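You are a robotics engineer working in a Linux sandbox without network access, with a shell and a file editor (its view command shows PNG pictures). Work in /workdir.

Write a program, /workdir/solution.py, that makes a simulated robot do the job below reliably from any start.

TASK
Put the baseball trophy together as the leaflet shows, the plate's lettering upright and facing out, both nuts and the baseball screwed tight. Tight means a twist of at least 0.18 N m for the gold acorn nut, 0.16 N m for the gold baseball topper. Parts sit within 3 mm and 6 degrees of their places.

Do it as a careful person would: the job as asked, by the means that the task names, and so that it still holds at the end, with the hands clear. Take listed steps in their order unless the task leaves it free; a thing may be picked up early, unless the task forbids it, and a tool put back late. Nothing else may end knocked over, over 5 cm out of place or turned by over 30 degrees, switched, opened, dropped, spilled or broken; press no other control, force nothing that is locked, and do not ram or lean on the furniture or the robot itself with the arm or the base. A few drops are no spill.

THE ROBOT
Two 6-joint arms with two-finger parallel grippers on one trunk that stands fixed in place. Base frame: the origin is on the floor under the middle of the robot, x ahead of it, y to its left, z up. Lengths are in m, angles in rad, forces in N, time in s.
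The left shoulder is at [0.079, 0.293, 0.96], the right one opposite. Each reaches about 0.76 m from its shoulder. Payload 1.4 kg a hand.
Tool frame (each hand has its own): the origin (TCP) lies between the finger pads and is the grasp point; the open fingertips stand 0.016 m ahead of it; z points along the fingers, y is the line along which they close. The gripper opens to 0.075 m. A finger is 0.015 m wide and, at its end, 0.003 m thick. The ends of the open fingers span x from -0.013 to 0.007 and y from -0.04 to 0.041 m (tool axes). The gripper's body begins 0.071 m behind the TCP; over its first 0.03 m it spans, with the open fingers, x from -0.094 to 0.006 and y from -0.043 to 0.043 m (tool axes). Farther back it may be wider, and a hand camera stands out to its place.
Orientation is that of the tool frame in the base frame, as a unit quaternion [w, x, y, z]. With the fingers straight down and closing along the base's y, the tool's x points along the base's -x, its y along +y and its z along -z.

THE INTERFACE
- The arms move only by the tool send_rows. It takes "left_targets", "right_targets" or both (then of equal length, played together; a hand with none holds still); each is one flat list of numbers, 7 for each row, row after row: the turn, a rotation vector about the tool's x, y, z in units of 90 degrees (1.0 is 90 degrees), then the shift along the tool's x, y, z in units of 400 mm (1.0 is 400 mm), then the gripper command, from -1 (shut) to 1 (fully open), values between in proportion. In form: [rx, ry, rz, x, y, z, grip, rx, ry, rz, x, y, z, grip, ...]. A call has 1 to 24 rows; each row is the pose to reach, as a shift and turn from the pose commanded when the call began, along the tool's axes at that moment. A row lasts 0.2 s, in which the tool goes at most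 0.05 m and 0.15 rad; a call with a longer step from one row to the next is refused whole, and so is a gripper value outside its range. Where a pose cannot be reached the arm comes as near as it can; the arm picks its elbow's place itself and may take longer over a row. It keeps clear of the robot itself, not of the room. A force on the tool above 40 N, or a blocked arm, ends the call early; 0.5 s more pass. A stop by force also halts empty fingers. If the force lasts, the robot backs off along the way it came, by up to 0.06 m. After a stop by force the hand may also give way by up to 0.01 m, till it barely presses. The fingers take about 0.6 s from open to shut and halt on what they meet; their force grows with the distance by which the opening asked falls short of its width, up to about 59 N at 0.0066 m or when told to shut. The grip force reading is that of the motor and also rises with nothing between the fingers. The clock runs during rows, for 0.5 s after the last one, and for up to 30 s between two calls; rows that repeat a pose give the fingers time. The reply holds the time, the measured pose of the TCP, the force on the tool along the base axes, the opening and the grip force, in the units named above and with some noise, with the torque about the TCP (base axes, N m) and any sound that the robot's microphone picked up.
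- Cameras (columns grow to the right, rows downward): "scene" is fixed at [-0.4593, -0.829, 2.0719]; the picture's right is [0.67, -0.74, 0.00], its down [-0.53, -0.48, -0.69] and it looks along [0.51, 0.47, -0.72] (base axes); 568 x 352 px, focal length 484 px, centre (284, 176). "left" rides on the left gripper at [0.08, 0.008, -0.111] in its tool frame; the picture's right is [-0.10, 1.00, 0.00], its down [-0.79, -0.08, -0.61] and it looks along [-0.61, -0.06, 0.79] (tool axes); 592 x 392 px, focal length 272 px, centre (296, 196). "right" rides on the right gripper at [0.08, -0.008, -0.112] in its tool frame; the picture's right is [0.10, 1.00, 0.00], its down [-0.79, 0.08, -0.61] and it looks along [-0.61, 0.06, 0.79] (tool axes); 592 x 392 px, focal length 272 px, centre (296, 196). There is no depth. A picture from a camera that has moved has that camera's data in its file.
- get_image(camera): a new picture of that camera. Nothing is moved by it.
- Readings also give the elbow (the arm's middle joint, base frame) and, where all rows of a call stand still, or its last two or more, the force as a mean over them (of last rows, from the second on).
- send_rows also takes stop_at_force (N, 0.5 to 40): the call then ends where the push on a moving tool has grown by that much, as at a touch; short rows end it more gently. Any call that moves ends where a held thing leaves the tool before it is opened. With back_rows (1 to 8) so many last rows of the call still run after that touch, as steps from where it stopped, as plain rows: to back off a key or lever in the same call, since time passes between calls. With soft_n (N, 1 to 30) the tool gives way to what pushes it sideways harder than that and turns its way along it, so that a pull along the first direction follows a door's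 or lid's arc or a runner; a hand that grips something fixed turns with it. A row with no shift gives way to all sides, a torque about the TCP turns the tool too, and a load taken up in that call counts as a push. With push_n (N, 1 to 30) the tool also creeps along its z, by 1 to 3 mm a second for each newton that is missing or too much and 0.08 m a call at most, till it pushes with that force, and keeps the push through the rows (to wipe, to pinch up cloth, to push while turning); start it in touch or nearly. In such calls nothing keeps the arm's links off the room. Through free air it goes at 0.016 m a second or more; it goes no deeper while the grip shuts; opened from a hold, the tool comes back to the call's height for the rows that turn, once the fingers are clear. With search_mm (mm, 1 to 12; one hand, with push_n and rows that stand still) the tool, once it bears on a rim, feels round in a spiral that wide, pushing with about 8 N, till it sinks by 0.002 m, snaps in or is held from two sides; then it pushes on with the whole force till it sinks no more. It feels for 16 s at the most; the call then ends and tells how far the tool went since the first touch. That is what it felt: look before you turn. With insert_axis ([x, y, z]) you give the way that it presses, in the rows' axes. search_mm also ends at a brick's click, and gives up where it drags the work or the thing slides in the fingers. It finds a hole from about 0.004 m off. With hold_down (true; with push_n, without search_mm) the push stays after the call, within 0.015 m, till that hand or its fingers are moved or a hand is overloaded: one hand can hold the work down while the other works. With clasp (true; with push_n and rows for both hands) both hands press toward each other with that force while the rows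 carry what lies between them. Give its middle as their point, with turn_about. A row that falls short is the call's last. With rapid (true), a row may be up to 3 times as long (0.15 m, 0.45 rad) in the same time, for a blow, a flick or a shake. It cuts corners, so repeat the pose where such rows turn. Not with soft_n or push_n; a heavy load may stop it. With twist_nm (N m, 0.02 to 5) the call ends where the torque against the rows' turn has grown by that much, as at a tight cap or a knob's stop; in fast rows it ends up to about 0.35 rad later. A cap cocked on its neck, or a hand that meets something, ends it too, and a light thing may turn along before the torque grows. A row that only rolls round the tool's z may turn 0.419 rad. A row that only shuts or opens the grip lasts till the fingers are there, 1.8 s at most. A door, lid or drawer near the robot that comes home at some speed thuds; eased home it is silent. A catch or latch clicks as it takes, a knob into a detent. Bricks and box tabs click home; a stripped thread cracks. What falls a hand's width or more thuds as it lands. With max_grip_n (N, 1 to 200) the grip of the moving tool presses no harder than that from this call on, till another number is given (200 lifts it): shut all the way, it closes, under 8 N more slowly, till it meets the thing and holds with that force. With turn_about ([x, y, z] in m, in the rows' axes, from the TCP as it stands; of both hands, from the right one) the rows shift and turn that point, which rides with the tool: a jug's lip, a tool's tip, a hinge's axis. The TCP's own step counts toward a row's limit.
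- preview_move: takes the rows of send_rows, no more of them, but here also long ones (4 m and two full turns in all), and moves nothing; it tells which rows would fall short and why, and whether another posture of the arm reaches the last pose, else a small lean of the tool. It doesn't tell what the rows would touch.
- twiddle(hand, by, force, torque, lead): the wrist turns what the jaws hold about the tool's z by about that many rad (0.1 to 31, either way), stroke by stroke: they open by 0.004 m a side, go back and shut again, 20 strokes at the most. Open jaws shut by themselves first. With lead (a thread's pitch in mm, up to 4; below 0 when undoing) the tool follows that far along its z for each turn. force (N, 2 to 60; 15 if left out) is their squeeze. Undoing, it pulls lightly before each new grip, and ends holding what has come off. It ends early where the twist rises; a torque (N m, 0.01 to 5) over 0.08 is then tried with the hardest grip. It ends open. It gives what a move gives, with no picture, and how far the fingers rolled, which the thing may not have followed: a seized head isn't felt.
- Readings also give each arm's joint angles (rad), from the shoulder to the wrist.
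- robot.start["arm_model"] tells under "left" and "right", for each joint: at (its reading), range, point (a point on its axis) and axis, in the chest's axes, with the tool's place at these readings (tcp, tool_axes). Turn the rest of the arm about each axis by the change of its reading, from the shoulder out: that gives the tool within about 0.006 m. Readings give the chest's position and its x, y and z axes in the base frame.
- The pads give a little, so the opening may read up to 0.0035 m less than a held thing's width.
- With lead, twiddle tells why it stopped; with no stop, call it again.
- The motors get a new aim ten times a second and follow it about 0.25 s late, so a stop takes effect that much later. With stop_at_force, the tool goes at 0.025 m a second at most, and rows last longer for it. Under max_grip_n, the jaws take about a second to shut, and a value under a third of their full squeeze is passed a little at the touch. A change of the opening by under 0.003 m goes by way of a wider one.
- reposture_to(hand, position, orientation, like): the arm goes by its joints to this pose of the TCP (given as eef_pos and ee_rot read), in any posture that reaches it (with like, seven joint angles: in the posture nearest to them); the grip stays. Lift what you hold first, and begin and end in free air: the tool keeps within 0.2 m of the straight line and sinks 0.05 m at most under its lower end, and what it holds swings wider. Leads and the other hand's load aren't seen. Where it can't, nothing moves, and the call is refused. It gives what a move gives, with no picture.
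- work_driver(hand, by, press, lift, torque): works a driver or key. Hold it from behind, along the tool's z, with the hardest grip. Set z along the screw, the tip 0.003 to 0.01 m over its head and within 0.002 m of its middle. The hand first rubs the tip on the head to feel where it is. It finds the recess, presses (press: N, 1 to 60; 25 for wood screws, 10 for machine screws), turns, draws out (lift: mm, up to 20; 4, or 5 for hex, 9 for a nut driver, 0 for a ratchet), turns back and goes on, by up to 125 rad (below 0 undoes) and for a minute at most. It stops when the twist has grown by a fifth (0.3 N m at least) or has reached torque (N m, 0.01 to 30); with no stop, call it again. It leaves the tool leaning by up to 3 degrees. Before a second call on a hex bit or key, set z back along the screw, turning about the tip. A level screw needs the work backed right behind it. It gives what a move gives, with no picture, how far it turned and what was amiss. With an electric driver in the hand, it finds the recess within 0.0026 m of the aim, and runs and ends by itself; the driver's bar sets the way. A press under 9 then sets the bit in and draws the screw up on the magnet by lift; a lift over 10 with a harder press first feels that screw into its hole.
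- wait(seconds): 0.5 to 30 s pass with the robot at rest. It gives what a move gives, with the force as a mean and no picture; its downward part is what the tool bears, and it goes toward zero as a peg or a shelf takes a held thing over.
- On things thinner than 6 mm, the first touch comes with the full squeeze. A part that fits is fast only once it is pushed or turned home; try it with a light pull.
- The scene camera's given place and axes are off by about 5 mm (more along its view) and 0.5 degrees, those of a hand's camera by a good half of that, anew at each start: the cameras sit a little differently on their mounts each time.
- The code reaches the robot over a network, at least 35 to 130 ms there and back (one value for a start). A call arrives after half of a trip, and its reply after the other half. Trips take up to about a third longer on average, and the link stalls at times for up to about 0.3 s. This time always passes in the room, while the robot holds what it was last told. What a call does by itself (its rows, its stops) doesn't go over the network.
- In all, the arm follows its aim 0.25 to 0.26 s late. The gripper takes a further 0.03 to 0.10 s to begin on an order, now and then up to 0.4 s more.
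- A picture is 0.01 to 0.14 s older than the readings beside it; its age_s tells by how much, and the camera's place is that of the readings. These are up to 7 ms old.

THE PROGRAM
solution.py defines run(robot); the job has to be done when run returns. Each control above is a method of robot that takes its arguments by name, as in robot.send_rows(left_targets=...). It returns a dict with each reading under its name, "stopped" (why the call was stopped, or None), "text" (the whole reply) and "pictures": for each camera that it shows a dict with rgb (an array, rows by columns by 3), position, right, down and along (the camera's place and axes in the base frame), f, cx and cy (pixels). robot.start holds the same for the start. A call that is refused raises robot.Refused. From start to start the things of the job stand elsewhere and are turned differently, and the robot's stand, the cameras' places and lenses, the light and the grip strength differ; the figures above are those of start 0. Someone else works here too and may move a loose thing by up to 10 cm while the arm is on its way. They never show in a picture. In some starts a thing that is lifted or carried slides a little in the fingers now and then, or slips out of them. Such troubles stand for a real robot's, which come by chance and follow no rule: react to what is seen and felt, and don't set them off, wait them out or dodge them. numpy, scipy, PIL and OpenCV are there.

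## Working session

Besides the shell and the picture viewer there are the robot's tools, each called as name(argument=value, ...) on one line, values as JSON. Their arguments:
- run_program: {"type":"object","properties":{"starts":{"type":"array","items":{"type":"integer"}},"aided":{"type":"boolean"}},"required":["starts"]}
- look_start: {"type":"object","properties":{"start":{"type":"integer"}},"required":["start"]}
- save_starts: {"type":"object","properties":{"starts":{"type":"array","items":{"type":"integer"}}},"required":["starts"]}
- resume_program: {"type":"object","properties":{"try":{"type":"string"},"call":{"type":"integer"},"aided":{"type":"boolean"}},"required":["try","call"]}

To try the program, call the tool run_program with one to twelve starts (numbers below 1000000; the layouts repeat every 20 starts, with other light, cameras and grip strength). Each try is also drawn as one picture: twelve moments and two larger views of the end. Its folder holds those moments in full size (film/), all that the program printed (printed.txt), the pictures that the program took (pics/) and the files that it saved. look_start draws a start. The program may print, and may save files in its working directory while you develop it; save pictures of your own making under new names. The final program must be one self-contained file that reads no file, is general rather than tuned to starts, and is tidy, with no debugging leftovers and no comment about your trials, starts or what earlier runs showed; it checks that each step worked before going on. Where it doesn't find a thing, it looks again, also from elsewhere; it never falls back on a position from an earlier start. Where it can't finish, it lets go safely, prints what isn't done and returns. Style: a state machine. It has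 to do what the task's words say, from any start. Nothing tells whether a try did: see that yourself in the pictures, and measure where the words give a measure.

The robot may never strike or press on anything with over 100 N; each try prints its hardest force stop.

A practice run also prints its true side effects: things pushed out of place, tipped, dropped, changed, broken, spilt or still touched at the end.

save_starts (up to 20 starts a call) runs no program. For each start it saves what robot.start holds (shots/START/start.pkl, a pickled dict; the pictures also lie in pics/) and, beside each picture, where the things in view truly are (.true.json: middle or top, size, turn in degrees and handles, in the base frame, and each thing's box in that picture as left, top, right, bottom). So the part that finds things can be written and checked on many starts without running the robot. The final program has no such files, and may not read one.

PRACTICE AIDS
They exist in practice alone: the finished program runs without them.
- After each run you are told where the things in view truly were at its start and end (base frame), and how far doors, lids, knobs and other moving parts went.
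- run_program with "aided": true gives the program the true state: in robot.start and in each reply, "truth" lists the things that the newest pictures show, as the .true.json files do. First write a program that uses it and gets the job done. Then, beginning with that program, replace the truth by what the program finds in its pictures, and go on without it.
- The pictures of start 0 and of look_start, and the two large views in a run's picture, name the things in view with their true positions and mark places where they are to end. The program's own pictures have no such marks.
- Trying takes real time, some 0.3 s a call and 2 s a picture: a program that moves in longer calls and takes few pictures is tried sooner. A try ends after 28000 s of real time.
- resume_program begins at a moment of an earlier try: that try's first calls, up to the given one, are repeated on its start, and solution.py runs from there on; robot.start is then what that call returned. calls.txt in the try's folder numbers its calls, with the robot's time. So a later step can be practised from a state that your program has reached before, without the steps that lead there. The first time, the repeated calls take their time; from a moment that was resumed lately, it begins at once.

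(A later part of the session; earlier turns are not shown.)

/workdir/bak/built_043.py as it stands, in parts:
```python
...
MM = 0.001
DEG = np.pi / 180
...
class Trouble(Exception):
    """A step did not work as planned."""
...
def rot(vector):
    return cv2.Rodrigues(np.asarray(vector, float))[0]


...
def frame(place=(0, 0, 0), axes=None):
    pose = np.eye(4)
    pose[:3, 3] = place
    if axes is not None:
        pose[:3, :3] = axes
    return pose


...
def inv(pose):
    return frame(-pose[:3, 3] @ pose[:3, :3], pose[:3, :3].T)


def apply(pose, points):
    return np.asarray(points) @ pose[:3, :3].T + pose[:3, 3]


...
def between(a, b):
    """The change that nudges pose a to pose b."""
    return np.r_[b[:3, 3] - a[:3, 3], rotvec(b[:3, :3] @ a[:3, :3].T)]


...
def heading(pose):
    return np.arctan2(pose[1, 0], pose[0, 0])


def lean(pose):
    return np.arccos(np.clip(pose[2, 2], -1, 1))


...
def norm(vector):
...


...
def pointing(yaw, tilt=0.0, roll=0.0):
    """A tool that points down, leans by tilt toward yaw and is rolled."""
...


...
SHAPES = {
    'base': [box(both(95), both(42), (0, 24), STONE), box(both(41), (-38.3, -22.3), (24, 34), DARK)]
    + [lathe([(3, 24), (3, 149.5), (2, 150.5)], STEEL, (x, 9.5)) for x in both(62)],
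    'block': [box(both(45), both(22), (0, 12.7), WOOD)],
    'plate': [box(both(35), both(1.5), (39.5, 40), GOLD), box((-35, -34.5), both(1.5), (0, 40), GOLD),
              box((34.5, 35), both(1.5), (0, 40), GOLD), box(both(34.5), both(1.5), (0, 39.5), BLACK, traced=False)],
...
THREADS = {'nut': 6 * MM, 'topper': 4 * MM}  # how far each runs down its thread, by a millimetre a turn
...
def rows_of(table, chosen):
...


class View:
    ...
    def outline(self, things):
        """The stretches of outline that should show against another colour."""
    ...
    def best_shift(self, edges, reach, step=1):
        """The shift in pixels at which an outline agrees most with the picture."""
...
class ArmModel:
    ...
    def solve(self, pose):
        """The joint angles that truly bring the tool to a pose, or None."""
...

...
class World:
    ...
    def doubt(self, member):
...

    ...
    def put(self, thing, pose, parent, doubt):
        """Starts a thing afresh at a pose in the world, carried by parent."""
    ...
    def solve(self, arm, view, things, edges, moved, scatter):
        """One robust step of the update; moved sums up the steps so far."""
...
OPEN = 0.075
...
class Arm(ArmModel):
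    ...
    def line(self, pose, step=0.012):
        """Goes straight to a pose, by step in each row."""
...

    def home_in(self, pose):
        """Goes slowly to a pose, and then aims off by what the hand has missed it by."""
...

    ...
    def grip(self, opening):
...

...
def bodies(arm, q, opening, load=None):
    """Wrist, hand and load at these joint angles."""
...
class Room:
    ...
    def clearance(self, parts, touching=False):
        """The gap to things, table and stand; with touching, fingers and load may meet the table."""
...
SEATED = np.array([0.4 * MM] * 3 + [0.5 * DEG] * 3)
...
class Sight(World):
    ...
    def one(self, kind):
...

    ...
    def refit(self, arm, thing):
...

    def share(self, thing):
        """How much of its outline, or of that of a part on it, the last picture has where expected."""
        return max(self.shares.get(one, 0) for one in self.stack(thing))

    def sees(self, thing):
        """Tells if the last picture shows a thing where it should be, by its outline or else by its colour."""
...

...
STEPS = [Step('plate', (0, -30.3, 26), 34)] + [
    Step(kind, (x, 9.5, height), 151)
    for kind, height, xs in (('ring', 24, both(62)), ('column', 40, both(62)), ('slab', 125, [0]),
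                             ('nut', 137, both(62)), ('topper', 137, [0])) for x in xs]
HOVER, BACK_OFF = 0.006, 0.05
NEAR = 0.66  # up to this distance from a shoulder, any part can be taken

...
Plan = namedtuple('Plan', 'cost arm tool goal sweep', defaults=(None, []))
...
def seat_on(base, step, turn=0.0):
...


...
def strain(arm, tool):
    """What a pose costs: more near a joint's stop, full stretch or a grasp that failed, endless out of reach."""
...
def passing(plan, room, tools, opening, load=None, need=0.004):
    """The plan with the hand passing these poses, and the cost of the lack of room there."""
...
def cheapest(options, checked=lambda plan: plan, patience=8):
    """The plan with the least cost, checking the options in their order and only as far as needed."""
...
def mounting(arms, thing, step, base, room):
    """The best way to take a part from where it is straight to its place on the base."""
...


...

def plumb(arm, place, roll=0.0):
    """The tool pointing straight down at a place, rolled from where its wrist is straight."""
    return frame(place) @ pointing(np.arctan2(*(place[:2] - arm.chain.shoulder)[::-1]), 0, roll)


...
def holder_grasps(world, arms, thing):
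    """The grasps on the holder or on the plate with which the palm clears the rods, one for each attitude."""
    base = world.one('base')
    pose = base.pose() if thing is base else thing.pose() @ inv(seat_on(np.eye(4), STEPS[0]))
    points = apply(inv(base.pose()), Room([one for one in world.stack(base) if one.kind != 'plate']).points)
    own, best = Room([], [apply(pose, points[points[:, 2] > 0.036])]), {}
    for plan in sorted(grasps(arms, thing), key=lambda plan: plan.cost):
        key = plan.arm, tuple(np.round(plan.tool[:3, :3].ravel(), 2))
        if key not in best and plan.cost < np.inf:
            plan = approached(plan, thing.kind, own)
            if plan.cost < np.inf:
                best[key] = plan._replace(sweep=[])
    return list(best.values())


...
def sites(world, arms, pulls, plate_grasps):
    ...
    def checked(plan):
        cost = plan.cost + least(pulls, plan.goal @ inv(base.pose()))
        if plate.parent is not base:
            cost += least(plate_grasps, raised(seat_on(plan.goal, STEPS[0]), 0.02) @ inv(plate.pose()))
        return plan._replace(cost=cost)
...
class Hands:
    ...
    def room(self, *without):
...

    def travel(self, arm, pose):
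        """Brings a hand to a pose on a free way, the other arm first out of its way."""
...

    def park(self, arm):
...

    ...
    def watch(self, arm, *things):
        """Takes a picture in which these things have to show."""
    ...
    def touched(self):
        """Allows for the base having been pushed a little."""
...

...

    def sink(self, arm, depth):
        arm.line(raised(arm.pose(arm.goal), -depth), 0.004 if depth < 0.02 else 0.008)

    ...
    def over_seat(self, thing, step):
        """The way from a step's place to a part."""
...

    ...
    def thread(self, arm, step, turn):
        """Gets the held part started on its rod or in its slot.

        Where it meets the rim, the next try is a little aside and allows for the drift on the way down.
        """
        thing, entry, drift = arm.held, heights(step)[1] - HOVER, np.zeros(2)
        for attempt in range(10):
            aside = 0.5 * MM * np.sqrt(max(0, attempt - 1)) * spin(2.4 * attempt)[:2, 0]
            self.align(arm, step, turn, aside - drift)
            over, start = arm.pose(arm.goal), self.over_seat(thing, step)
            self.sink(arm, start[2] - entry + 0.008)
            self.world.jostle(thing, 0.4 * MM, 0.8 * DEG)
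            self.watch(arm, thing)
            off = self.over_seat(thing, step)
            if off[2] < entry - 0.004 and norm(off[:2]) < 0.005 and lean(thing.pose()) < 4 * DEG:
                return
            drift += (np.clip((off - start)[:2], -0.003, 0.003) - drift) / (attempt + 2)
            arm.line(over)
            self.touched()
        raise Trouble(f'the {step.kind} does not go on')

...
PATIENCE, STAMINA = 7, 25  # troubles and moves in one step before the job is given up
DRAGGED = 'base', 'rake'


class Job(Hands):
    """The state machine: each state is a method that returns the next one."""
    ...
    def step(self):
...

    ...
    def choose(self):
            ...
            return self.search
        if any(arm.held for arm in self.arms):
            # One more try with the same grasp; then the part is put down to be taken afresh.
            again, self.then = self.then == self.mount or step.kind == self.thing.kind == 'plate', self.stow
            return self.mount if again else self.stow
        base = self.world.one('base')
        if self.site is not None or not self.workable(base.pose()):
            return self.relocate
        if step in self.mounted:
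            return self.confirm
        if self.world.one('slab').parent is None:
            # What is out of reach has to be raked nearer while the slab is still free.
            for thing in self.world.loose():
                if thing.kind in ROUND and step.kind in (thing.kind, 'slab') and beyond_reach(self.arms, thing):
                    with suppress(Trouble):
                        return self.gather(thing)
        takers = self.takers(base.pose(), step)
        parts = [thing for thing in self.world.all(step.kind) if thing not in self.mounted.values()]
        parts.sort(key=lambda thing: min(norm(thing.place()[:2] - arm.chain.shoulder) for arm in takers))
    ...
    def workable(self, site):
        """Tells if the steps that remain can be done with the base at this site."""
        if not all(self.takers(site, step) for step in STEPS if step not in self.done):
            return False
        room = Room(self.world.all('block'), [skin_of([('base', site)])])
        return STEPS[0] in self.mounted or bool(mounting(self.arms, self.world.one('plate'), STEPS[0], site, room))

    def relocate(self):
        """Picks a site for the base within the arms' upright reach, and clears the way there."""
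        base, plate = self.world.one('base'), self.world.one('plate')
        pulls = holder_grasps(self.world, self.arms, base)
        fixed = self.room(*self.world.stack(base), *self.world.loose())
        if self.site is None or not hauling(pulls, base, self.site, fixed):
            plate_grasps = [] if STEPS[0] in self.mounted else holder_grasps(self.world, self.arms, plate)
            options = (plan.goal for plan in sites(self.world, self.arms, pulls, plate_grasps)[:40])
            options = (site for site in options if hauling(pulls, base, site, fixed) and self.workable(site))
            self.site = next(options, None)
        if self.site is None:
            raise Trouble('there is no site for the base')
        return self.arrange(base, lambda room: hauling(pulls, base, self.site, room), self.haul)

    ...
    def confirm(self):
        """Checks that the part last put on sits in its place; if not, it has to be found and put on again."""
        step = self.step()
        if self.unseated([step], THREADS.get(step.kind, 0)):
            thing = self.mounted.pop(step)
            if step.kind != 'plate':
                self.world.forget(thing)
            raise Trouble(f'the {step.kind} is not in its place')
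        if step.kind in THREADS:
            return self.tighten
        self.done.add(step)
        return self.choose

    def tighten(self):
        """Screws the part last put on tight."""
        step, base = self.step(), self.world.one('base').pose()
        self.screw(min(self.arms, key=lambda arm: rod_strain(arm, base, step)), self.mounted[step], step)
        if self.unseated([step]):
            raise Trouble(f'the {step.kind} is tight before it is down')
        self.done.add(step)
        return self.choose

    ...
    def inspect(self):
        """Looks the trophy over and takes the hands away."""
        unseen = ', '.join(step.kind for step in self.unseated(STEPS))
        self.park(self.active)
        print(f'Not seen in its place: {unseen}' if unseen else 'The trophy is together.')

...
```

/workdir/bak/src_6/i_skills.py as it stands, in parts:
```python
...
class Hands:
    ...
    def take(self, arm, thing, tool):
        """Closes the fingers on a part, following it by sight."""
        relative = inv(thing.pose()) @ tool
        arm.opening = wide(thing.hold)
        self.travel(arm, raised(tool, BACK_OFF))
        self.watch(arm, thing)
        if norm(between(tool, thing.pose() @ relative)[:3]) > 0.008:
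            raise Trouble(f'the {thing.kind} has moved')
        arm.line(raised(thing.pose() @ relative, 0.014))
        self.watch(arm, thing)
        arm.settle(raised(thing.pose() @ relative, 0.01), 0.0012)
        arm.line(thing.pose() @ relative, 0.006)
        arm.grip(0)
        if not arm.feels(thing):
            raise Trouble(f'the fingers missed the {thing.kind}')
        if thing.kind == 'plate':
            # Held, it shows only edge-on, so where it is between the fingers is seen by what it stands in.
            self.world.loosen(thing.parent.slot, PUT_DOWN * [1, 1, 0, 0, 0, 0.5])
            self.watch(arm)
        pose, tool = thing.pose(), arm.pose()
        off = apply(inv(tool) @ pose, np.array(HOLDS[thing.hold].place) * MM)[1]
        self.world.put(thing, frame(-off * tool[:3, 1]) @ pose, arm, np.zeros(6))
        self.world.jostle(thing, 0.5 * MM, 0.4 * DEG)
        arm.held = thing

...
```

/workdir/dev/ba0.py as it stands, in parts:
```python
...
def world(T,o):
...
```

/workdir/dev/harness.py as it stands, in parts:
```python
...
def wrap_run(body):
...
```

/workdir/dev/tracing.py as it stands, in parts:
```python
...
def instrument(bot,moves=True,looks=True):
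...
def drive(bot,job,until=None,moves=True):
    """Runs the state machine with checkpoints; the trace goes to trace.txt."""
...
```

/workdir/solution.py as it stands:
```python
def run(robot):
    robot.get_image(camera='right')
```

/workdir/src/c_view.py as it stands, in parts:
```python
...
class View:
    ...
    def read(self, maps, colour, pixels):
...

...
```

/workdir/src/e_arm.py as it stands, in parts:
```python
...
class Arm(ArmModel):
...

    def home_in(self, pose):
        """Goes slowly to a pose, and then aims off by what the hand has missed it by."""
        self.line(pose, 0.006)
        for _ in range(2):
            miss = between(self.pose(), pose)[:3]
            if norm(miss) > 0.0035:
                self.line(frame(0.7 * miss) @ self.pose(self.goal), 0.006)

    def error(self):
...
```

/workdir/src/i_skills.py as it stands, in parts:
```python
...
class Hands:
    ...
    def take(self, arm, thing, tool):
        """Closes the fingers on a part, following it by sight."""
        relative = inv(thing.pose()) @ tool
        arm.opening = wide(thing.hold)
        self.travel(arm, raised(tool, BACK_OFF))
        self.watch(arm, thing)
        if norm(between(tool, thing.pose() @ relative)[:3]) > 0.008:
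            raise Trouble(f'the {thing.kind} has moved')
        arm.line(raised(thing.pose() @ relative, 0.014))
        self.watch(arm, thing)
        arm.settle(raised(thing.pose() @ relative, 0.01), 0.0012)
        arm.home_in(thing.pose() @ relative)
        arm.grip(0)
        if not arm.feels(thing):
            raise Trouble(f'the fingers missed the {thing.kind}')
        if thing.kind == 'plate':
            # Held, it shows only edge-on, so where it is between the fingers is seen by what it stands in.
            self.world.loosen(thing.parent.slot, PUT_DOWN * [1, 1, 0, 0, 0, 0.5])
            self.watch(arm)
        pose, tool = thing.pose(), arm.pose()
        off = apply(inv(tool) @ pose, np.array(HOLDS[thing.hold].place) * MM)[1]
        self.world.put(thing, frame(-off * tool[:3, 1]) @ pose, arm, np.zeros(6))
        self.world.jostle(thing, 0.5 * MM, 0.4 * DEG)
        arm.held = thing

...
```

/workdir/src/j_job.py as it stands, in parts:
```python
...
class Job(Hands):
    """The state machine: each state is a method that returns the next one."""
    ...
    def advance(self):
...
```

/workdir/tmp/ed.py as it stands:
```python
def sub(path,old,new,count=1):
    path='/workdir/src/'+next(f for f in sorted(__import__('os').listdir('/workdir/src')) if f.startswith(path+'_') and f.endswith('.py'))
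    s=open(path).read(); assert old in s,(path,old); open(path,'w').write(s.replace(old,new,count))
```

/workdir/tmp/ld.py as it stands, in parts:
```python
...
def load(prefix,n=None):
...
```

```bash
cd /workdir; cp bak/built_043.py solution.py; cd tmp; python - <<'E'
from ed import sub
sub('g','''    def share(self, thing):
''','''    def reconsider(self, arm, thing, poses, doubt):
        """Moves a carried thing to the one of these poses that the last picture bears out, if any does."""
        former, things, scores = thing.local, self.things + self.hand, []
        for pose in poses:
            thing.local = inv(thing.parent.pose()) @ pose
            edges = self.view.outline(things)
            edges = rows_of(edges, edges['thing'] == things.index(thing))
            scores.append(self.view.best_shift(edges, 2)[1] if len(edges['pixel']) >= 20 else 0)
        thing.local = former
        if max(scores) > 0.4:
            self.put(thing, poses[np.argmax(scores)], thing.parent, doubt)
            self.refit(arm, thing)

    def share(self, thing):
''')
sub('h','''def plumb(arm, place, roll=0.0):
''','''def nudging(arms, seat, side, room):
    """The best way to push the plate upright from one side with shut fingers; goal is where the push ends."""
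    corners = np.vstack([SHAPES[kind][0].corners for kind in ('left finger', 'right finger')])
    tips = np.vstack([np.linspace(a, b, 20) for a, b in itertools.combinations(corners, 2)])
    options = []
    for yaw, tilt, roll in itertools.product(range(0, 360, 20), range(20, 61, 10), range(0, 360, 30)):
        attitude = pointing(yaw * DEG, tilt * DEG, roll * DEG)
        points = apply(attitude, tips)
        edge = points[:, 2].min() + 0.008  # the fingers reach this far below the plate's top
        touch = min(points[points[:, 2] < edge][::1], key=lambda point: side * point[1])
        for arm, along in itertools.product(arms, (-0.022, 0, 0.022)):
            goal = seat @ frame((along - touch[0], side * 0.002 - touch[1], 0.04 - edge)) @ attitude
            cost = strain(arm, goal) + tilt / 60 + 2 * abs(attitude[1, 2])
            options.append(Plan(cost, arm, frame(side * 0.012 * seat[:3, 1]) @ goal, goal))

    def checked(plan):
        away = [plan.tool @ frame((0, 0, -back)) for back in (0, 0.025, BACK_OFF)]
        return passing(passing(plan, room, [plan.goal, *away], 0, need=0.007), room, away[-1:], OPEN, need=0.007)
    return cheapest(options, checked, patience=20)


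def plumb(arm, place, roll=0.0):
''')
sub('h',"points[points[:, 2] < edge][::1]","points[points[:, 2] < edge]")
sub('i','''    def sink(self, arm, depth):
''','''    def nudge(self, arm, start, end):
        """Pushes with the shut fingertips from one pose near the base to another, by small steps."""
        base = self.world.one('base')
        start, end = inv(base.pose()) @ start, inv(base.pose()) @ end
        self.travel(arm, base.pose() @ start @ frame((0, 0, -BACK_OFF)))
        arm.grip(0)
        for back in (0.018, 0):
            self.watch(arm, base)
            arm.home_in(base.pose() @ start @ frame((0, 0, -back)))
        self.watch(arm)
        start, end = base.pose() @ start, base.pose() @ end
        way = between(start, end)[:3] / norm(between(start, end)[:3])
        for _ in range(8):
            short = between(arm.pose(), end)[:3] @ way
            if short > 0.001:
                arm.line(frame(way * (0.5 * short + 0.0005)) @ arm.pose(arm.goal), 0.002)
        arm.line(start, 0.004)
        arm.line(start @ frame((0, 0, -BACK_OFF)))
        arm.grip(OPEN)
        self.touched()

    def sink(self, arm, depth):
''')
sub('j','''DRAGGED = 'base', 'rake'
''','''DRAGGED = 'base', 'rake'
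PLATE = STEPS[0]
LEANS = np.array([-8.5, 0, 8.5]) * DEG  # the plate rests upright or against either side of its slot
''')
sub('j',"""        if step in self.mounted:
            return self.confirm
""","""        if step in self.mounted:
            return self.straighten if step == PLATE and self.tipped() else self.confirm
""")
sub('j',"""        return STEPS[0] in self.mounted or bool(mounting(self.arms, self.world.one('plate'), STEPS[0], site, room))
""","""        return PLATE in self.mounted or bool(mounting(self.arms, self.world.one('plate'), PLATE, site, room))
""")
sub('j',"plate_grasps = [] if STEPS[0] in self.mounted","plate_grasps = [] if PLATE in self.mounted")
sub('j',"""        off = self.over_seat(thing, step)
        if step.kind == 'plate' and (self.world.doubt(thing)[2] > 0.8 * MM or lean(thing.pose()) > 4 * DEG):
            return False  # its height can be told only from a view of its face
        return self.world.sees(thing) and norm(off[:2]) < 0.0035 and -0.003 < off[2] < leeway + 0.0028
""","""        if step == PLATE:
            if self.world.share(thing) < 0.4:
                poses = [self.seat(step) @ frame(axes=rot([angle, 0, 0])) for angle in LEANS]
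                self.world.reconsider(self.active, thing, poses, 3 * SEATED)
            if self.world.share(thing) < 0.4 or self.world.doubt(thing)[2] > 0.8 * MM:
                return False  # its height can be told only from a view of its face
        off = self.over_seat(thing, step)
        return self.world.sees(thing) and norm(off[:2]) < 0.0035 and -0.003 < off[2] < leeway + 0.0028

    def tipped(self):
        \"\"\"The side to which the plate has tipped in its slot: 1 is the back, -1 the front and 0 neither.\"\"\"
        top = apply(inv(self.seat(PLATE)) @ self.mounted[PLATE].pose(), (0, 0, 0.04))
        return np.sign(top[1]) * (abs(top[1]) > 0.003)
""")
sub('j',"""            raise Trouble(f'the {step.kind} is not in its place')
        if step.kind in THREADS:
""","""            raise Trouble(f'the {step.kind} is not in its place')
        if step == PLATE and self.tipped():
            raise Trouble('the plate leans in its slot')
        if step.kind in THREADS:
""")
sub('j','''    def tighten(self):
''','''    def straighten(self):
        """Pushes the plate upright again."""
        plate = self.mounted[PLATE]
        plan = nudging(self.arms, self.seat(PLATE), self.tipped(), self.room(plate))
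        if not plan:
            raise Trouble('the plate is out of reach')
        self.nudge(plan.arm, plan.tool, plan.goal)
        self.world.put(plate, self.seat(PLATE), plate.parent, 3 * SEATED)
        return self.confirm

    def tighten(self):
''')
sub('j',"""        self.park(self.active)
        print(f'Not seen""","""        if self.tipped():
            self.done.remove(PLATE)
            raise Trouble('the plate has tipped in its slot')
        self.park(self.active)
        print(f'Not seen""")
sub('j',"PLATE = STEPS[0]\n","")
sub('h',"HOVER, BACK_OFF = 0.006, 0.05\n","PLATE = STEPS[0]\nHOVER, BACK_OFF = 0.006, 0.05\n")
sub('h',"seat_on(np.eye(4), STEPS[0])","seat_on(np.eye(4), PLATE)")
sub('h',"seat_on(plan.goal, STEPS[0])","seat_on(plan.goal, PLATE)")
E
cat > t48.py <<'E'
# plans the push on the plate for the finished trophies of earlier runs
from ld import *
import time
for r in sorted(glob.glob('/workdir/runs/038_*')+glob.glob('/workdir/runs/042_*')):
    J=load(os.path.basename(r))
    if PLATE not in J.mounted: continue
    seat=J.seat(PLATE); out=[]
    for side in (-1,1):
        t=time.time(); room=J.room(J.mounted[PLATE]); p=nudging(J.arms,seat,side,room)
        if p:
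            z=(inv(seat)@p.goal); gap=min(room.clearance(bodies(p.arm,p.arm.solve(T),0)) for T in (p.goal,p.tool))
            out.append('%s c%.1f z%s x%s along %.0f gap%.0f %.1fs'%(p.arm.side[0],p.cost,np.round(z[:3,2],1),np.round(z[:3,0],1),z[0,3]*1000,gap*1000,time.time()-t))
        else: out.append('NONE %.1fs'%(time.time()-t))
    print(r[-11:],np.round(seat[:2,3],2),round(heading(seat)/DEG),' | '.join(out),flush=True)
E
python t48.py
```

```text
038_start42 [0.31 0.01] -100 r c1.9 z[-0.1  0.5 -0.9] x[1.  0.2 0. ] along -26 gap17 6.0s | NONE 11.1s
038_start43 [ 0.35 -0.18] -97 l c2.1 z[ 0.1  0.3 -0.9] x[-0.8  0.6  0.2] along -20 gap11 5.1s | NONE 9.9s
038_start44 [ 0.33 -0.19] -96 r c2.1 z[ 0.1  0.5 -0.9] x[ 1.  -0.2  0. ] along -19 gap12 5.9s | NONE 10.1s
038_start45 [ 0.31 -0.09] -97 r c2.1 z[-0.1  0.3 -0.9] x[1.  0.2 0. ] along -27 gap9 9.0s | NONE 11.3s
038_start46 [ 0.32 -0.16] -94 l c2.1 z[ 0.1  0.3 -0.9] x[-1.   0.2 -0. ] along -17 gap10 6.1s | NONE 10.8s
038_start48 [ 0.35 -0.18] -93 l c1.9 z[ 0.2  0.3 -0.9] x[-0.5  0.8  0.2] along -24 gap15 5.7s | NONE 10.6s
038_start49 [ 0.39 -0.22] -113 r c2.1 z[ 0.6  0.2 -0.8] x[0.5 0.7 0.6] along -32 gap11 4.7s | NONE 9.3s
038_start55 [ 0.31 -0.16] -95 r c2.1 z[-0.2  0.4 -0.9] x[ 1.   0.1 -0.3] along 20 gap12 7.2s | NONE 10.8s
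038_start56 [ 0.34 -0.2 ] -85 l c2.0 z[ 0.3  0.2 -0.9] x[-0.6  0.8 -0. ] along -24 gap10 5.8s | NONE 10.0s
038_start57 [ 0.37 -0.26] -93 r c2.1 z[ 0.9 -0.  -0.5] x[0.2 0.9 0.4] along -28 gap16 5.5s | NONE 8.9s
038_start58 [ 0.33 -0.18] -93 r c2.1 z[ 0.1  0.5 -0.9] x[ 1.  -0.2  0. ] along -19 gap12 6.0s | NONE 10.5s
038_start59 [ 0.33 -0.16] -94 l c2.1 z[ 0.3  0.4 -0.9] x[-1.   0.1 -0.3] along -20 gap12 5.6s | NONE 10.4s
042_start60 [ 0.35 -0.19] -93 l c1.9 z[ 0.2  0.3 -0.9] x[-0.5  0.8  0.2] along -24 gap14 6.1s | NONE 10.1s
042_start61 [ 0.39 -0.19] -93 l c2.0 z[ 0.2  0.3 -0.9] x[-0.5  0.8  0.2] along -24 gap14 5.7s | NONE 9.7s
042_start62 [0.32 0.  ] -97 r c2.0 z[-0.1  0.3 -0.9] x[ 1.   0.2 -0. ] along -27 gap11 6.0s | NONE 11.8s
042_start65 [ 0.31 -0.1 ] -98 r c2.1 z[-0.1  0.3 -0.9] x[1.  0.2 0. ] along -27 gap9 9.0s | NONE 10.9s
042_start67 [ 0.35 -0.2 ] -95 l c1.9 z[ 0.2  0.3 -0.9] x[-0.5  0.8  0.2] along -24 gap15 5.3s | NONE 9.5s
042_start70 [ 0.31 -0.16] -94 r c2.2 z[-0.1  0.3 -0.9] x[ 1.   0.2 -0. ] along -27 gap9 8.8s | NONE 10.6s
042_start71 [ 0.34 -0.2 ] -95 l c2.1 z[ 0.5  0.2 -0.9] x[-0.3  0.9 -0. ] along -29 gap10 5.5s | NONE 9.8s
042_start72 [ 0.31 -0.15] -97 r c2.1 z[-0.1  0.3 -0.9] x[ 1.   0.2 -0. ] along -27 gap9 9.1s | NONE 11.3s
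042_start73 [ 0.38 -0.16] -92 l c2.1 z[ 0.1  0.3 -0.9] x[-0.8  0.6  0.2] along -20 gap11 5.1s | NONE 10.3s
042_start74 [ 0.31 -0.18] -95 r c2.1 z[ 0.8  0.  -0.6] x[0.3 0.9 0.4] along -28 gap8 8.6s | NONE 10.6s
042_start77 [ 0.37 -0.26] -93 r c2.1 z[ 0.9 -0.  -0.5] x[0.2 0.9 0.4] along -28 gap15 5.8s | NONE 9.0s
042_start97 [ 0.37 -0.25] -94 r c2.0 z[ 0.9  0.  -0.5] x[0.3 0.9 0.4] along -28 gap16 5.7s | NONE 8.7s
```

```bash
cd /workdir/tmp; cat > t49.py <<'E'
from ld import *
corners = np.vstack([SHAPES[kind][0].corners for kind in ('left finger', 'right finger')])
tips = np.vstack([np.linspace(a, b, 20) for a, b in itertools.combinations(corners, 2)])
for r in ('042_start65','042_start62','042_start74','038_start49'):
    J=load(r); seat=J.seat(PLATE); room=J.room(J.mounted[PLATE]); side=1; found=[]
    rng=np.random.default_rng(0)
    for k in range(30000):
        yaw,tilt,roll=rng.uniform((-10,20,-180),(190,90,180)); along=rng.choice([-.028,0,.028])
        att=pointing(yaw*DEG,tilt*DEG,roll*DEG); p=apply(att,tips); edge=p[:,2].min()+0.008; low=p[p[:,2]<edge]; t=low[(side*low[:,1]).argmin()]
        goal=seat@frame((along-t[0],side*.002-t[1],.04-edge))@att; st=frame(side*.009*seat[:3,1])@goal
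        for arm in J.arms:
            c=strain(arm,goal)
            if c<9 and arm.solve(st) is not None:
                g=room.clearance(bodies(arm,arm.solve(st),0),True)
                if g>0.003: found.append((round(g*1000),arm.side[0],round(yaw),round(tilt),round(roll),int(along*1000),round(c,1)))
    print(r,np.round(seat[:2,3],2),len(found)); print(*sorted(found,reverse=True)[:14])
E
time python t49.py | sed 's/np.float64//g'
```

```text
042_start65 [ 0.31 -0.1 ] 379
(13, 'r', 110, 44, 79, 28, (0.1)) (13, 'r', 91, 43, 93, -28, (0.1)) (12, 'r', 101, 45, 89, -28, (0.1)) (12, 'r', 100, 44, 87, -28, (0.1)) (11, 'r', 109, 45, 86, 28, (0.2)) (10, 'r', 112, 45, 79, 0, (0.1)) (10, 'r', 102, 46, 76, -28, (0.0)) (10, 'r', 96, 45, 82, 28, (0.1)) (10, 'r', 92, 45, 88, 28, (0.1)) (10, 'l', 81, 41, -82, -28, (0.1)) (10, 'l', 80, 46, -73, -28, (0.1)) (10, 'l', 80, 42, -82, 28, (0.1)) (10, 'l', 78, 42, -90, 0, (0.2)) (10, 'l', 76, 46, -80, 0, (0.1))
042_start62 [0.32 0.  ] 519
(12, 'r', 110, 44, 79, 28, (0.1)) (12, 'r', 101, 45, 89, -28, (0.1)) (12, 'r', 84, 44, 95, 0, (0.0)) (12, 'l', 63, 50, -71, -28, (0.2)) (11, 'r', 112, 45, 79, 0, (0.1)) (11, 'r', 109, 45, 86, 28, (0.1)) (11, 'r', 100, 44, 87, -28, (0.1)) (11, 'r', 96, 45, 82, 28, (0.0)) (11, 'r', 91, 43, 93, -28, (0.0)) (11, 'l', 66, 48, -66, -28, (0.1)) (11, 'l', 57, 52, -73, -28, (0.3)) (11, 'l', 57, 51, -76, -28, (0.3)) (10, 'r', 92, 45, 88, 28, (0.0)) (10, 'r', 86, 41, 98, 28, (0.0))
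042_start74 [ 0.31 -0.18] 329
(12, 'r', 101, 45, 89, -28, (0.2)) (12, 'r', 91, 43, 93, -28, (0.1)) (11, 'r', 112, 45, 79, 0, (0.4)) (11, 'r', 100, 44, 87, -28, (0.1)) (11, 'r', 96, 45, 82, 28, (0.2)) (11, 'l', 81, 41, -82, -28, (0.1)) (11, 'l', 80, 46, -73, -28, (0.0)) (11, 'l', 78, 42, -90, 0, (0.1)) (10, 'r', 108, 43, 79, -28, (0.2)) (10, 'r', 92, 45, 88, 28, (0.2)) (10, 'l', 90, 41, -102, 0, (0.1)) (10, 'l', 87, 39, -94, 0, (0.1)) (10, 'l', 80, 42, -82, 28, (0.2)) (10, 'l', 76, 46, -80, 0, (0.1))
038_start49 [ 0.39 -0.22] 2639
(25, 'l', 87, 72, -92, 28, (0.4)) (24, 'r', 94, 74, 88, -28, (0.5)) (24, 'l', 94, 74, 88, -28, (0.9)) (23, 'r', 92, 74, 93, -28, (0.5)) (23, 'l', 92, 74, 93, -28, (1.1)) (23, 'l', 87, 70, -101, 28, (0.5)) (23, 'l', 86, 72, -86, 0, (0.3)) (22, 'r', 100, 67, 81, 0, (0.2)) (22, 'r', 92, 75, 87, 0, (0.4)) (22, 'r', 89, 67, 104, -28, (0.3)) (22, 'r', 81, 72, -68, 0, (0.9)) (22, 'l', 105, 72, 77, 0, (1.0)) (22, 'l', 100, 67, 81, 0, (1.1)) (22, 'l', 92, 75, 87, 0, (0.8))
real	4m21.521s
user	4m20.697s
sys	0m0.584s
```

```bash
cd /workdir/tmp; python - <<'E'
from ed import sub
sub('h',"""    for yaw, tilt, roll in itertools.product(range(0, 360, 20), range(20, 61, 10), range(0, 360, 30)):
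        attitude = pointing(yaw * DEG, tilt * DEG, roll * DEG)
""","""    for yaw, tilt, roll in itertools.product(range(60, 121, 15), range(30, 51, 4), (-105, -90, -75, 75, 90, 105)):
        attitude = pointing(yaw * DEG, tilt * DEG, roll * DEG)  # from the front, under the slab
""")
sub('h',"""            cost = strain(arm, goal) + tilt / 60 + 2 * abs(attitude[1, 2])
            options.append(Plan(cost, arm, frame(side * 0.012 * seat[:3, 1]) @ goal, goal))
""","""            options.append(Plan(strain(arm, goal) + tilt / 100, arm, frame(side * 0.011 * seat[:3, 1]) @ goal, goal))
""")
sub('h',"""        return passing(passing(plan, room, [plan.goal, *away], 0, need=0.007), room, away[-1:], OPEN, need=0.007)
    return cheapest(options, checked, patience=20)
""","""        return passing(passing(plan, room, away, 0), room, away[-1:], OPEN)
    return cheapest(options, checked, patience=40)
""")
sub('e','''    def home_in(self, pose):
        """Goes slowly to a pose, and then aims off by what the hand has missed it by."""
        self.line(pose, 0.006)
        for _ in range(2):
            miss = between(self.pose(), pose)[:3]
            if norm(miss) > 0.0035:
                self.line(frame(0.7 * miss) @ self.pose(self.goal), 0.006)
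''','''    def creep(self, place, tolerance, steps):
        """Moves on by a part of what the hand is short of a place, step by step, till it is within tolerance."""
        for _ in range(steps):
            miss = place - self.pose()[:3, 3]
            if norm(miss) > tolerance:
                self.line(frame(0.6 * miss) @ self.pose(self.goal), 0.003)
''')
sub('i',"""        arm.home_in(thing.pose() @ relative)
""","""        arm.line(thing.pose() @ relative, 0.006)
        arm.creep((thing.pose() @ relative)[:3, 3], 0.0035, 2)
""")
s=open('/workdir/src/i_skills.py').read()
a=s.index('    def nudge('); b=s.index('    def sink(')
s=s[:a]+'''    def nudge(self, arm, start, end):
        """Pushes with the shut fingertips from one pose by the base to another."""
        base = self.world.one('base')
        start, end = inv(base.pose()) @ start, inv(base.pose()) @ end
        self.travel(arm, base.pose() @ start @ frame((0, 0, -BACK_OFF)))
        arm.grip(0)
        for back in (0.018, 0):
            self.watch(arm, base)
            pose = base.pose() @ start @ frame((0, 0, -back))
            arm.line(pose, 0.006)
            arm.creep(pose[:3, 3], 0.002, 3)
        self.watch(arm)
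        arm.creep((base.pose() @ end)[:3, 3], 0.0012, 8)
        arm.line(pose, 0.004)
        arm.line(pose @ frame((0, 0, -BACK_OFF)))
        arm.grip(OPEN)
        self.touched()

'''+s[b:]
open('/workdir/src/i_skills.py','w').write(s)
E
time python t48.py
```

```text
038_start42 [0.31 0.01] -100 r c0.4 z[-0.   0.5 -0.9] x[ 1. -0.  0.] along -28 gap18 0.7s | NONE 2.9s
038_start43 [ 0.35 -0.18] -97 l c0.4 z[ 0.   0.6 -0.8] x[-1.  -0.2 -0.1] along -26 gap13 0.4s | NONE 2.7s
038_start44 [ 0.33 -0.19] -96 l c0.4 z[ 0.1  0.5 -0.9] x[-1.   0.  -0.1] along -18 gap14 0.5s | NONE 2.6s
038_start45 [ 0.31 -0.09] -97 r c0.6 z[ 0.1  0.5 -0.9] x[ 1.  -0.   0.1] along -19 gap10 1.8s | NONE 2.8s
038_start46 [ 0.32 -0.16] -94 r c0.4 z[-0.   0.5 -0.9] x[ 1. -0.  0.] along -28 gap19 0.6s | NONE 2.5s
038_start48 [ 0.35 -0.18] -93 l c0.4 z[ 0.1  0.5 -0.9] x[-1.   0.  -0.1] along -18 gap14 0.4s | NONE 4.2s
038_start49 [ 0.39 -0.22] -113 r c0.4 z[ 0.1  0.5 -0.8] x[ 1.  -0.3  0. ] along -20 gap11 0.5s | NONE 3.5s
038_start55 [ 0.31 -0.16] -95 r c0.4 z[-0.   0.5 -0.9] x[ 1. -0.  0.] along -28 gap18 0.6s | NONE 2.9s
038_start56 [ 0.34 -0.2 ] -85 r c0.5 z[ 0.1  0.5 -0.8] x[ 1.  -0.3  0. ] along -20 gap12 0.5s | NONE 3.0s
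038_start57 [ 0.37 -0.26] -93 r c0.5 z[ 0.   0.6 -0.8] x[ 1.  -0.2 -0.1] along -18 gap12 0.6s | NONE 2.5s
038_start58 [ 0.33 -0.18] -93 l c0.4 z[ 0.1  0.5 -0.8] x[-1.   0.  -0.1] along 4 gap18 0.5s | NONE 3.4s
038_start59 [ 0.33 -0.16] -94 l c0.4 z[ 0.   0.6 -0.8] x[-1. -0.  0.] along -16 gap20 0.6s | NONE 2.8s
042_start60 [ 0.35 -0.19] -93 l c0.4 z[ 0.1  0.5 -0.8] x[-1.   0.  -0.1] along -18 gap18 0.5s | NONE 2.9s
042_start61 [ 0.39 -0.19] -93 r c0.5 z[ 0.1  0.5 -0.8] x[ 1.  -0.3  0. ] along -20 gap12 0.5s | NONE 3.0s
042_start62 [0.32 0.  ] -97 r c0.3 z[ 0.   0.5 -0.9] x[ 1. -0. -0.] along -28 gap19 0.5s | NONE 2.8s
042_start65 [ 0.31 -0.1 ] -98 r c0.5 z[ 0.1  0.5 -0.9] x[ 1.  -0.   0.1] along -19 gap10 1.6s | NONE 2.7s
042_start67 [ 0.35 -0.2 ] -95 l c0.4 z[ 0.1  0.5 -0.8] x[-1.   0.  -0.1] along -18 gap18 0.4s | NONE 3.2s
042_start70 [ 0.31 -0.16] -94 r c0.7 z[ 0.1  0.5 -0.9] x[ 1.  -0.   0.1] along -19 gap10 1.5s | NONE 2.6s
042_start71 [ 0.34 -0.2 ] -95 l c0.4 z[ 0.1  0.5 -0.9] x[-1.   0.  -0.1] along -18 gap15 0.3s | NONE 2.7s
042_start72 [ 0.31 -0.15] -97 r c0.5 z[ 0.1  0.5 -0.9] x[ 1.  -0.   0.1] along -19 gap10 1.5s | NONE 2.7s
042_start73 [ 0.38 -0.16] -92 l c0.4 z[ 0.   0.6 -0.8] x[-1.  -0.2 -0.1] along -26 gap13 0.4s | NONE 3.1s
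042_start74 [ 0.31 -0.18] -95 r c0.8 z[ 0.1  0.5 -0.9] x[ 1.  -0.   0.1] along -19 gap10 2.0s | NONE 2.8s
042_start77 [ 0.37 -0.26] -93 r c0.5 z[ 0.1  0.5 -0.8] x[ 1.  -0.3 -0. ] along -20 gap12 0.7s | NONE 2.9s
042_start97 [ 0.37 -0.25] -94 r c0.5 z[ 0.1  0.5 -0.8] x[ 1.  -0.3  0. ] along -20 gap12 0.5s | NONE 2.4s
real	1m43.983s
user	1m30.390s
sys	0m8.510s
```

```bash
cd /workdir/tmp; python - <<'E'
from ed import sub
sub('h',"""    def checked(plan):
        away = [plan.tool @ frame((0, 0, -back)) for back in (0, 0.025, BACK_OFF)]
        return passing(passing(plan, room, away, 0), room, away[-1:], OPEN)
    return cheapest(options, checked, patience=40)
""","""    return cheapest(options, patience=40, checked=lambda plan: passing(
        plan, room, [plan.tool @ frame((0, 0, -back)) for back in (0, 0.012, 0.025)], 0))
""")
sub('h',"""goal, goal))

    return cheapest""","""goal, goal))
    return cheapest""")
sub('i',"""        self.travel(arm, base.pose() @ start @ frame((0, 0, -BACK_OFF)))
        arm.grip(0)
        for back in (0.018, 0):
""","""        arm.grip(0)
        self.travel(arm, base.pose() @ start @ frame((0, 0, -0.025)))
        for back in (0.014, 0):
""")
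sub('i',"""        arm.line(pose @ frame((0, 0, -BACK_OFF)))
        arm.grip(OPEN)
""","""        arm.line(pose @ frame((0, 0, -0.025)), 0.006)
""")
E
time python t48.py
```

```text
038_start42 [0.31 0.01] -100 r c0.3 z[ 0.1  0.5 -0.9] x[ 1.  -0.   0.1] along -19 gap13 0.3s | r c0.8 z[-0.   0.7 -0.7] x[ 1. -0.  0.] along -28 gap8 1.0s
038_start43 [ 0.35 -0.18] -97 l c0.4 z[ 0.   0.6 -0.8] x[-1.  -0.2 -0.1] along -26 gap13 0.3s | l c0.8 z[ 0.   0.7 -0.7] x[-1.  0.  0.] along -21 gap13 0.8s
038_start44 [ 0.33 -0.19] -96 l c0.4 z[ 0.1  0.5 -0.9] x[-1.   0.  -0.1] along -18 gap14 0.3s | r c0.9 z[-0.   0.7 -0.7] x[ 1. -0.  0.] along -6 gap8 0.8s
038_start45 [ 0.31 -0.09] -97 r c0.4 z[ 0.1  0.5 -0.9] x[ 1.  -0.   0.1] along -19 gap10 0.5s | r c0.8 z[-0.   0.7 -0.7] x[ 1. -0.  0.] along -28 gap10 1.1s
038_start46 [ 0.32 -0.16] -94 l c0.3 z[-0.   0.5 -0.9] x[-1.  0. -0.] along -16 gap18 0.3s | l c0.8 z[ 0.2  0.7 -0.7] x[-1.   0.1 -0.2] along -17 gap11 0.9s
038_start48 [ 0.35 -0.18] -93 l c0.4 z[ 0.1  0.5 -0.9] x[-1.   0.  -0.1] along -18 gap14 0.3s | l c0.8 z[ 0.   0.7 -0.7] x[-1. -0.  0.] along -21 gap13 0.8s
038_start49 [ 0.39 -0.22] -113 r c0.4 z[ 0.1  0.5 -0.8] x[ 1.  -0.3  0. ] along -20 gap11 0.6s | r c0.8 z[ 0.   0.8 -0.6] x[1. 0. 0.] along -6 gap14 0.9s
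038_start55 [ 0.31 -0.16] -95 l c0.3 z[-0.   0.5 -0.9] x[-1.  0. -0.] along -16 gap18 0.4s | l c0.9 z[ 0.2  0.7 -0.7] x[-1.   0.1 -0.2] along 27 gap11 0.9s
038_start56 [ 0.34 -0.2 ] -85 l c0.4 z[ 0.2  0.6 -0.8] x[-1.   0.1 -0.2] along -18 gap19 0.3s | l c0.8 z[ 0.2  0.7 -0.7] x[-1.   0.1 -0.2] along -17 gap11 0.9s
038_start57 [ 0.37 -0.26] -93 r c0.5 z[ 0.   0.6 -0.8] x[ 1.  -0.2 -0.1] along -18 gap12 0.5s | r c1.1 z[-0.   0.7 -0.7] x[ 1. -0. -0.] along -28 gap10 1.0s
038_start58 [ 0.33 -0.18] -93 l c0.4 z[ 0.1  0.5 -0.9] x[-1.   0.  -0.1] along -18 gap15 0.4s | l c0.8 z[-0.   0.7 -0.7] x[-1.  0. -0.] along -21 gap8 0.8s
038_start59 [ 0.33 -0.16] -94 l c0.4 z[ 0.   0.5 -0.9] x[-1. -0.  0.] along -16 gap18 0.4s | l c0.8 z[ 0.   0.7 -0.7] x[-1. -0.  0.] along 1 gap8 0.9s
042_start60 [ 0.35 -0.19] -93 l c0.4 z[ 0.1  0.5 -0.9] x[-1.   0.  -0.1] along -18 gap15 0.3s | l c0.9 z[ 0.   0.7 -0.7] x[-1. -0.  0.] along -21 gap12 0.8s
042_start61 [ 0.39 -0.19] -93 r c0.5 z[ 0.1  0.5 -0.8] x[ 1.  -0.3  0. ] along -20 gap12 0.4s | l c0.9 z[ 0.2  0.7 -0.7] x[-1.   0.1 -0.2] along -17 gap10 0.8s
042_start62 [0.32 0.  ] -97 r c0.3 z[ 0.1  0.5 -0.9] x[ 1.  -0.   0.1] along -19 gap14 0.4s | r c0.8 z[ 0.   0.7 -0.7] x[ 1. -0. -0.] along -28 gap10 1.0s
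042_start65 [ 0.31 -0.1 ] -98 r c0.4 z[ 0.1  0.5 -0.9] x[ 1.  -0.   0.1] along -19 gap10 0.4s | r c0.8 z[-0.   0.7 -0.7] x[ 1. -0.  0.] along -28 gap10 0.9s
042_start67 [ 0.35 -0.2 ] -95 l c0.4 z[ 0.1  0.5 -0.8] x[-1.   0.  -0.1] along -18 gap18 0.4s | l c0.9 z[ 0.2  0.7 -0.7] x[-1.   0.1 -0.2] along 5 gap10 0.8s
042_start70 [ 0.31 -0.16] -94 l c0.4 z[ 0.1  0.5 -0.9] x[-1.   0.  -0.1] along -18 gap15 0.4s | l c0.9 z[ 0.   0.7 -0.7] x[-1. -0.  0.] along -16 gap9 0.8s
042_start71 [ 0.34 -0.2 ] -95 l c0.4 z[ 0.1  0.5 -0.9] x[-1.   0.  -0.1] along -18 gap15 0.4s | l c0.8 z[-0.   0.7 -0.7] x[-1. -0. -0.] along -21 gap8 0.9s
042_start72 [ 0.31 -0.15] -97 r c0.4 z[ 0.1  0.5 -0.9] x[ 1.  -0.   0.1] along -19 gap10 0.5s | l c0.9 z[ 0.   0.7 -0.7] x[-1.  0.  0.] along 6 gap10 1.0s
042_start73 [ 0.38 -0.16] -92 l c0.4 z[ 0.1  0.5 -0.9] x[-1.   0.  -0.1] along 4 gap16 0.3s | l c0.8 z[ 0.   0.8 -0.6] x[-1. -0. -0.] along -16 gap15 0.8s
042_start74 [ 0.31 -0.18] -95 r c0.4 z[ 0.1  0.5 -0.9] x[ 1.  -0.   0.1] along -19 gap10 0.4s | l c0.9 z[ 0.   0.7 -0.7] x[-1. -0. -0.] along -16 gap10 0.8s
042_start77 [ 0.37 -0.26] -93 r c0.5 z[ 0.1  0.5 -0.8] x[ 1.  -0.3 -0. ] along -20 gap12 0.4s | r c1.1 z[ 0.   0.7 -0.7] x[ 1. -0. -0.] along -28 gap10 1.0s
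042_start97 [ 0.37 -0.25] -94 r c0.5 z[ 0.1  0.5 -0.8] x[ 1.  -0.3  0. ] along -20 gap12 0.4s | r c1.0 z[ 0.   0.8 -0.6] x[1. 0. 0.] along -6 gap15 1.0s
real	0m41.413s
user	0m33.383s
sys	0m4.917s
```

```bash
cd /workdir; cat > dev/tiptest.py <<'E'
from tracing import *
import contextlib
def tilt(bot):
    return [(t['tilt'],t['centre']) for t in bot.truth if t['name']=='lettered plate']
def tiptest(bot,job,sides):
    instrument(bot); out=sys.stdout
    with open('trace2.txt','w') as f, contextlib.redirect_stdout(f):
        for side in sides:
            seat=job.seat(PLATE); plate=job.mounted[PLATE]; job.troubles.clear()
            print('== tipping',side)
            try:
                plan=nudging(job.arms,seat,-side,job.room(plate))
                job.nudge(plan.arm,plan.tool,frame(side*0.0065*seat[:3,1])@plan.goal)
            except Trouble as e: print('tipping failed',e,file=out)
            print('tipped to',side,'at',bot.n,'true',tilt(bot),end=' ',file=out)
            job.state=job.inspect
            while job.state:
                name=job.state.__name__; print('==',bot.n,name); job.advance()
                if name in('straighten','inspect','confirm'): print(name[:4],bot.n,job.tipped(),[t[0] for t in tilt(bot)],end='; ',file=out)
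            print(file=out)
E
ls runs/042_start65/ck_* | sed 's/.*ck_//;s/.pkl//' | sort -n | tail -3; grep "== .* inspect" runs/042_start65/trace.txt; cat > solution.py <<'E'
import sys; sys.path.insert(0,'/workdir/dev')
from tiptest import *
def body(bot):
    job=Job(bot); drive(bot,job); tiptest(bot,job,[-1,1,-1,1])
run=wrap_run(body)
E
```

```text
513
514
572
== 572 inspect
```

run_program(starts=[107,105], aided=true)

```text
start 107: the program ran to its end; ended at 1498 s after 711 calls; force stops 0; side effects: none; picture: runs/047_start107/film.png
truly, at the start (base frame, m): lettered plate middle [0.459, 0.089, 0.744], turned -83.0 degrees; gold foot ring middle [0.692, 0.106, 0.728], turned 55.0 degrees; red column middle [0.643, 0.063, 0.762], turned -106.0 degrees; gold foot ring middle [0.489, -0.218, 0.728], turned 66.0 degrees; red column middle [0.408, -0.137, 0.762], turned -156.0 degrees; marble top slab middle [0.427, -0.361, 0.733], turned 63.0 degrees; gold acorn nut middle [0.454, 0.221, 0.74], turned -33.0 degrees; gold acorn nut middle [0.634, -0.348, 0.74], turned -77.0 degrees; gold baseball topper middle [0.409, -0.026, 0.763], turned 96.0 degrees; slotted block middle [0.459, 0.089, 0.726], turned -83.0 degrees; marble trophy base middle [0.575, -0.092, 0.796], turned -93.0 degrees
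truly, at the end (base frame, m): lettered plate middle [0.377, -0.331, 0.766], turned -104.0 degrees; gold foot ring middle [0.398, -0.4, 0.752], turned -19.0 degrees; red column middle [0.397, -0.4, 0.802], turned -163.0 degrees; gold foot ring middle [0.429, -0.279, 0.752], turned 96.0 degrees; red column middle [0.429, -0.279, 0.802], turned 160.0 degrees; marble top slab middle [0.413, -0.339, 0.858], turned 76.0 degrees; gold acorn nut middle [0.398, -0.4, 0.877], turned -133.0 degrees; gold acorn nut middle [0.429, -0.28, 0.877], turned -101.0 degrees; gold baseball topper middle [0.413, -0.339, 0.9], turned 50.0 degrees; marble trophy base middle [0.404, -0.337, 0.796], turned -104.0 degrees
648 follow r err [-1.4  1.4 -2.1] [ 0.2  0.3 -0. ] trim [0 0 0 0 0 0] F [-1.  3. -2.]
The trophy is together.

tipping failed the right arm finds no free way
tipped to -1 at 649 true [(0, [0.375, -0.33, 0.766])] insp 653 0.0 [0]; 
tipped to 1 at 674 true [(9, [0.377, -0.331, 0.766])] insp 686 1.0 [9]; stra 689 1.0 [9]; stra 692 1.0 [9]; stra 695 1.0 [9]; stra 698 1.0 [9]; stra 701 1.0 [9]; stra 704 1.0 [9]; 
tipping failed the right arm finds no free way
tipped to -1 at 708 true [(9, [0.377, -0.331, 0.766])] Traceback (most recent call last):
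  File "/workdir/dev/harness.py", line 10, in run
    try: body(bot)
         ~~~~^^^^^
  File "solution.py", line 4, in body
    job=Job(bot); drive(bot,job); tiptest(bot,job,[-1,1,-1,1])
                                  ~~~~~~~^^^^^^^^^^^^^^^^^^^^^
  File "/workdir/dev/tiptest.py", line 18, in tiptest
    name=job.state.__name__; print('==',bot.n,name); job.advance()
                                                     ~~~~~~~~~~~^^
  File "/workdir/src/j_job.py", line 21, in advance
    self.state = self.state()
                 ~~~~~~~~~~^^
  File "/workdir/src/j_job.py", line 309, in inspect
    self.done.remove(PLATE)
    ~~~~~~~~~~~~~~~~^^^^^^^
KeyError: Step(kind='plate', place=(0, -30.3, 26), entry=34)

start 105: the program ran to its end; ended at 1347 s after 674 calls; force stops 0; side effects: none; picture: runs/047_start105/film.png
truly, at the start (base frame, m): lettered plate middle [0.437, 0.12, 0.744], turned -113.0 degrees; gold foot ring middle [0.627, 0.099, 0.728], turned 66.0 degrees; red column middle [0.394, 0.033, 0.762], turned -94.0 degrees; gold foot ring middle [0.435, -0.231, 0.728], turned 61.0 degrees; red column middle [0.427, -0.421, 0.762], turned -115.0 degrees; marble top slab middle [0.336, -0.317, 0.733], turned 98.0 degrees; gold acorn nut middle [0.568, 0.049, 0.74], turned 107.0 degrees; gold acorn nut middle [0.55, -0.321, 0.74], turned -44.0 degrees; gold baseball topper middle [0.488, 0.237, 0.763], turned 100.0 degrees; slotted block middle [0.437, 0.12, 0.726], turned -113.0 degrees; marble trophy base middle [0.504, -0.092, 0.796], turned -93.0 degrees; leaflet middle [0.78, -0.12, 0.853], turned -93.0 degrees
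truly, at the end (base frame, m): lettered plate middle [0.294, -0.083, 0.766], turned -102.0 degrees; gold foot ring middle [0.322, -0.152, 0.752], turned -19.0 degrees; red column middle [0.322, -0.151, 0.802], turned 165.0 degrees; gold foot ring middle [0.348, -0.031, 0.752], turned 63.0 degrees; red column middle [0.348, -0.031, 0.802], turned -99.0 degrees; marble top slab middle [0.335, -0.091, 0.858], turned 78.0 degrees; gold acorn nut middle [0.105, -0.195, 0.059], turned -2.0 degrees; gold acorn nut middle [0.348, -0.031, 0.877], turned -130.0 degrees; gold baseball topper middle [0.488, 0.237, 0.763], turned 100.0 degrees; folded grey jeans middle [0.55, 0.678, 0.76], turned -92.0 degrees; folded grey jeans middle [0.558, 0.679, 0.733], turned -95.0 degrees
672 follow r err [-3.2  2.1 -0.5] [0.7 0.4 0. ] trim [0 0 0 0 0 0] F [ 2. -2.  1.]
Not done: nut, topper

tipping failed the right arm finds no free way
tipped to -1 at 673 true [(9, [0.294, -0.083, 0.766])] Traceback (most recent call last):
  File "/workdir/dev/harness.py", line 10, in run
    try: body(bot)
         ~~~~^^^^^
  File "solution.py", line 4, in body
    job=Job(bot); drive(bot,job); tiptest(bot,job,[-1,1,-1,1])
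                                  ~~~~~~~^^^^^^^^^^^^^^^^^^^^^
  File "/workdir/dev/tiptest.py", line 18, in tiptest
    name=job.state.__name__; print('==',bot.n,name); job.advance()
                                                     ~~~~~~~~~~~^^
  File "/workdir/src/j_job.py", line 21, in advance
    self.state = self.state()
                 ~~~~~~~~~~^^
  File "/workdir/src/j_job.py", line 307, in inspect
    unseen = ', '.join(step.kind for step in self.unseated(STEPS))
                                             ~~~~~~~~~~~~~^^^^^^^
  File "/workdir/src/j_job.py", line 246, in unseated
    self.look_until(all_seen, lambda: Room([self.mounted[left[0]]]).points)
    ~~~~~~~~~~~~~~~^^^^^^^^^^^^^^^^^^^^^^^^^^^^^^^^^^^^^^^^^^^^^^^^^^^^^^^^
  File "/workdir/src/i_skills.py", line 70, in look_until
    if satisfied():
       ~~~~~~~~~^^
  File "/workdir/src/j_job.py", line 243, in all_seen
    left[:] = [step for step in left if not self.seated(step, leeway)]
                                            ~~~~~~~~~~~^^^^^^^^^^^^^^
  File "/workdir/src/j_job.py", line 223, in seated
    thing = self.mounted[step]
            ~~~~~~~~~~~~^^^^^^
KeyError: Step(kind='nut', place=(62, 9.5, 137), entry=151)
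```

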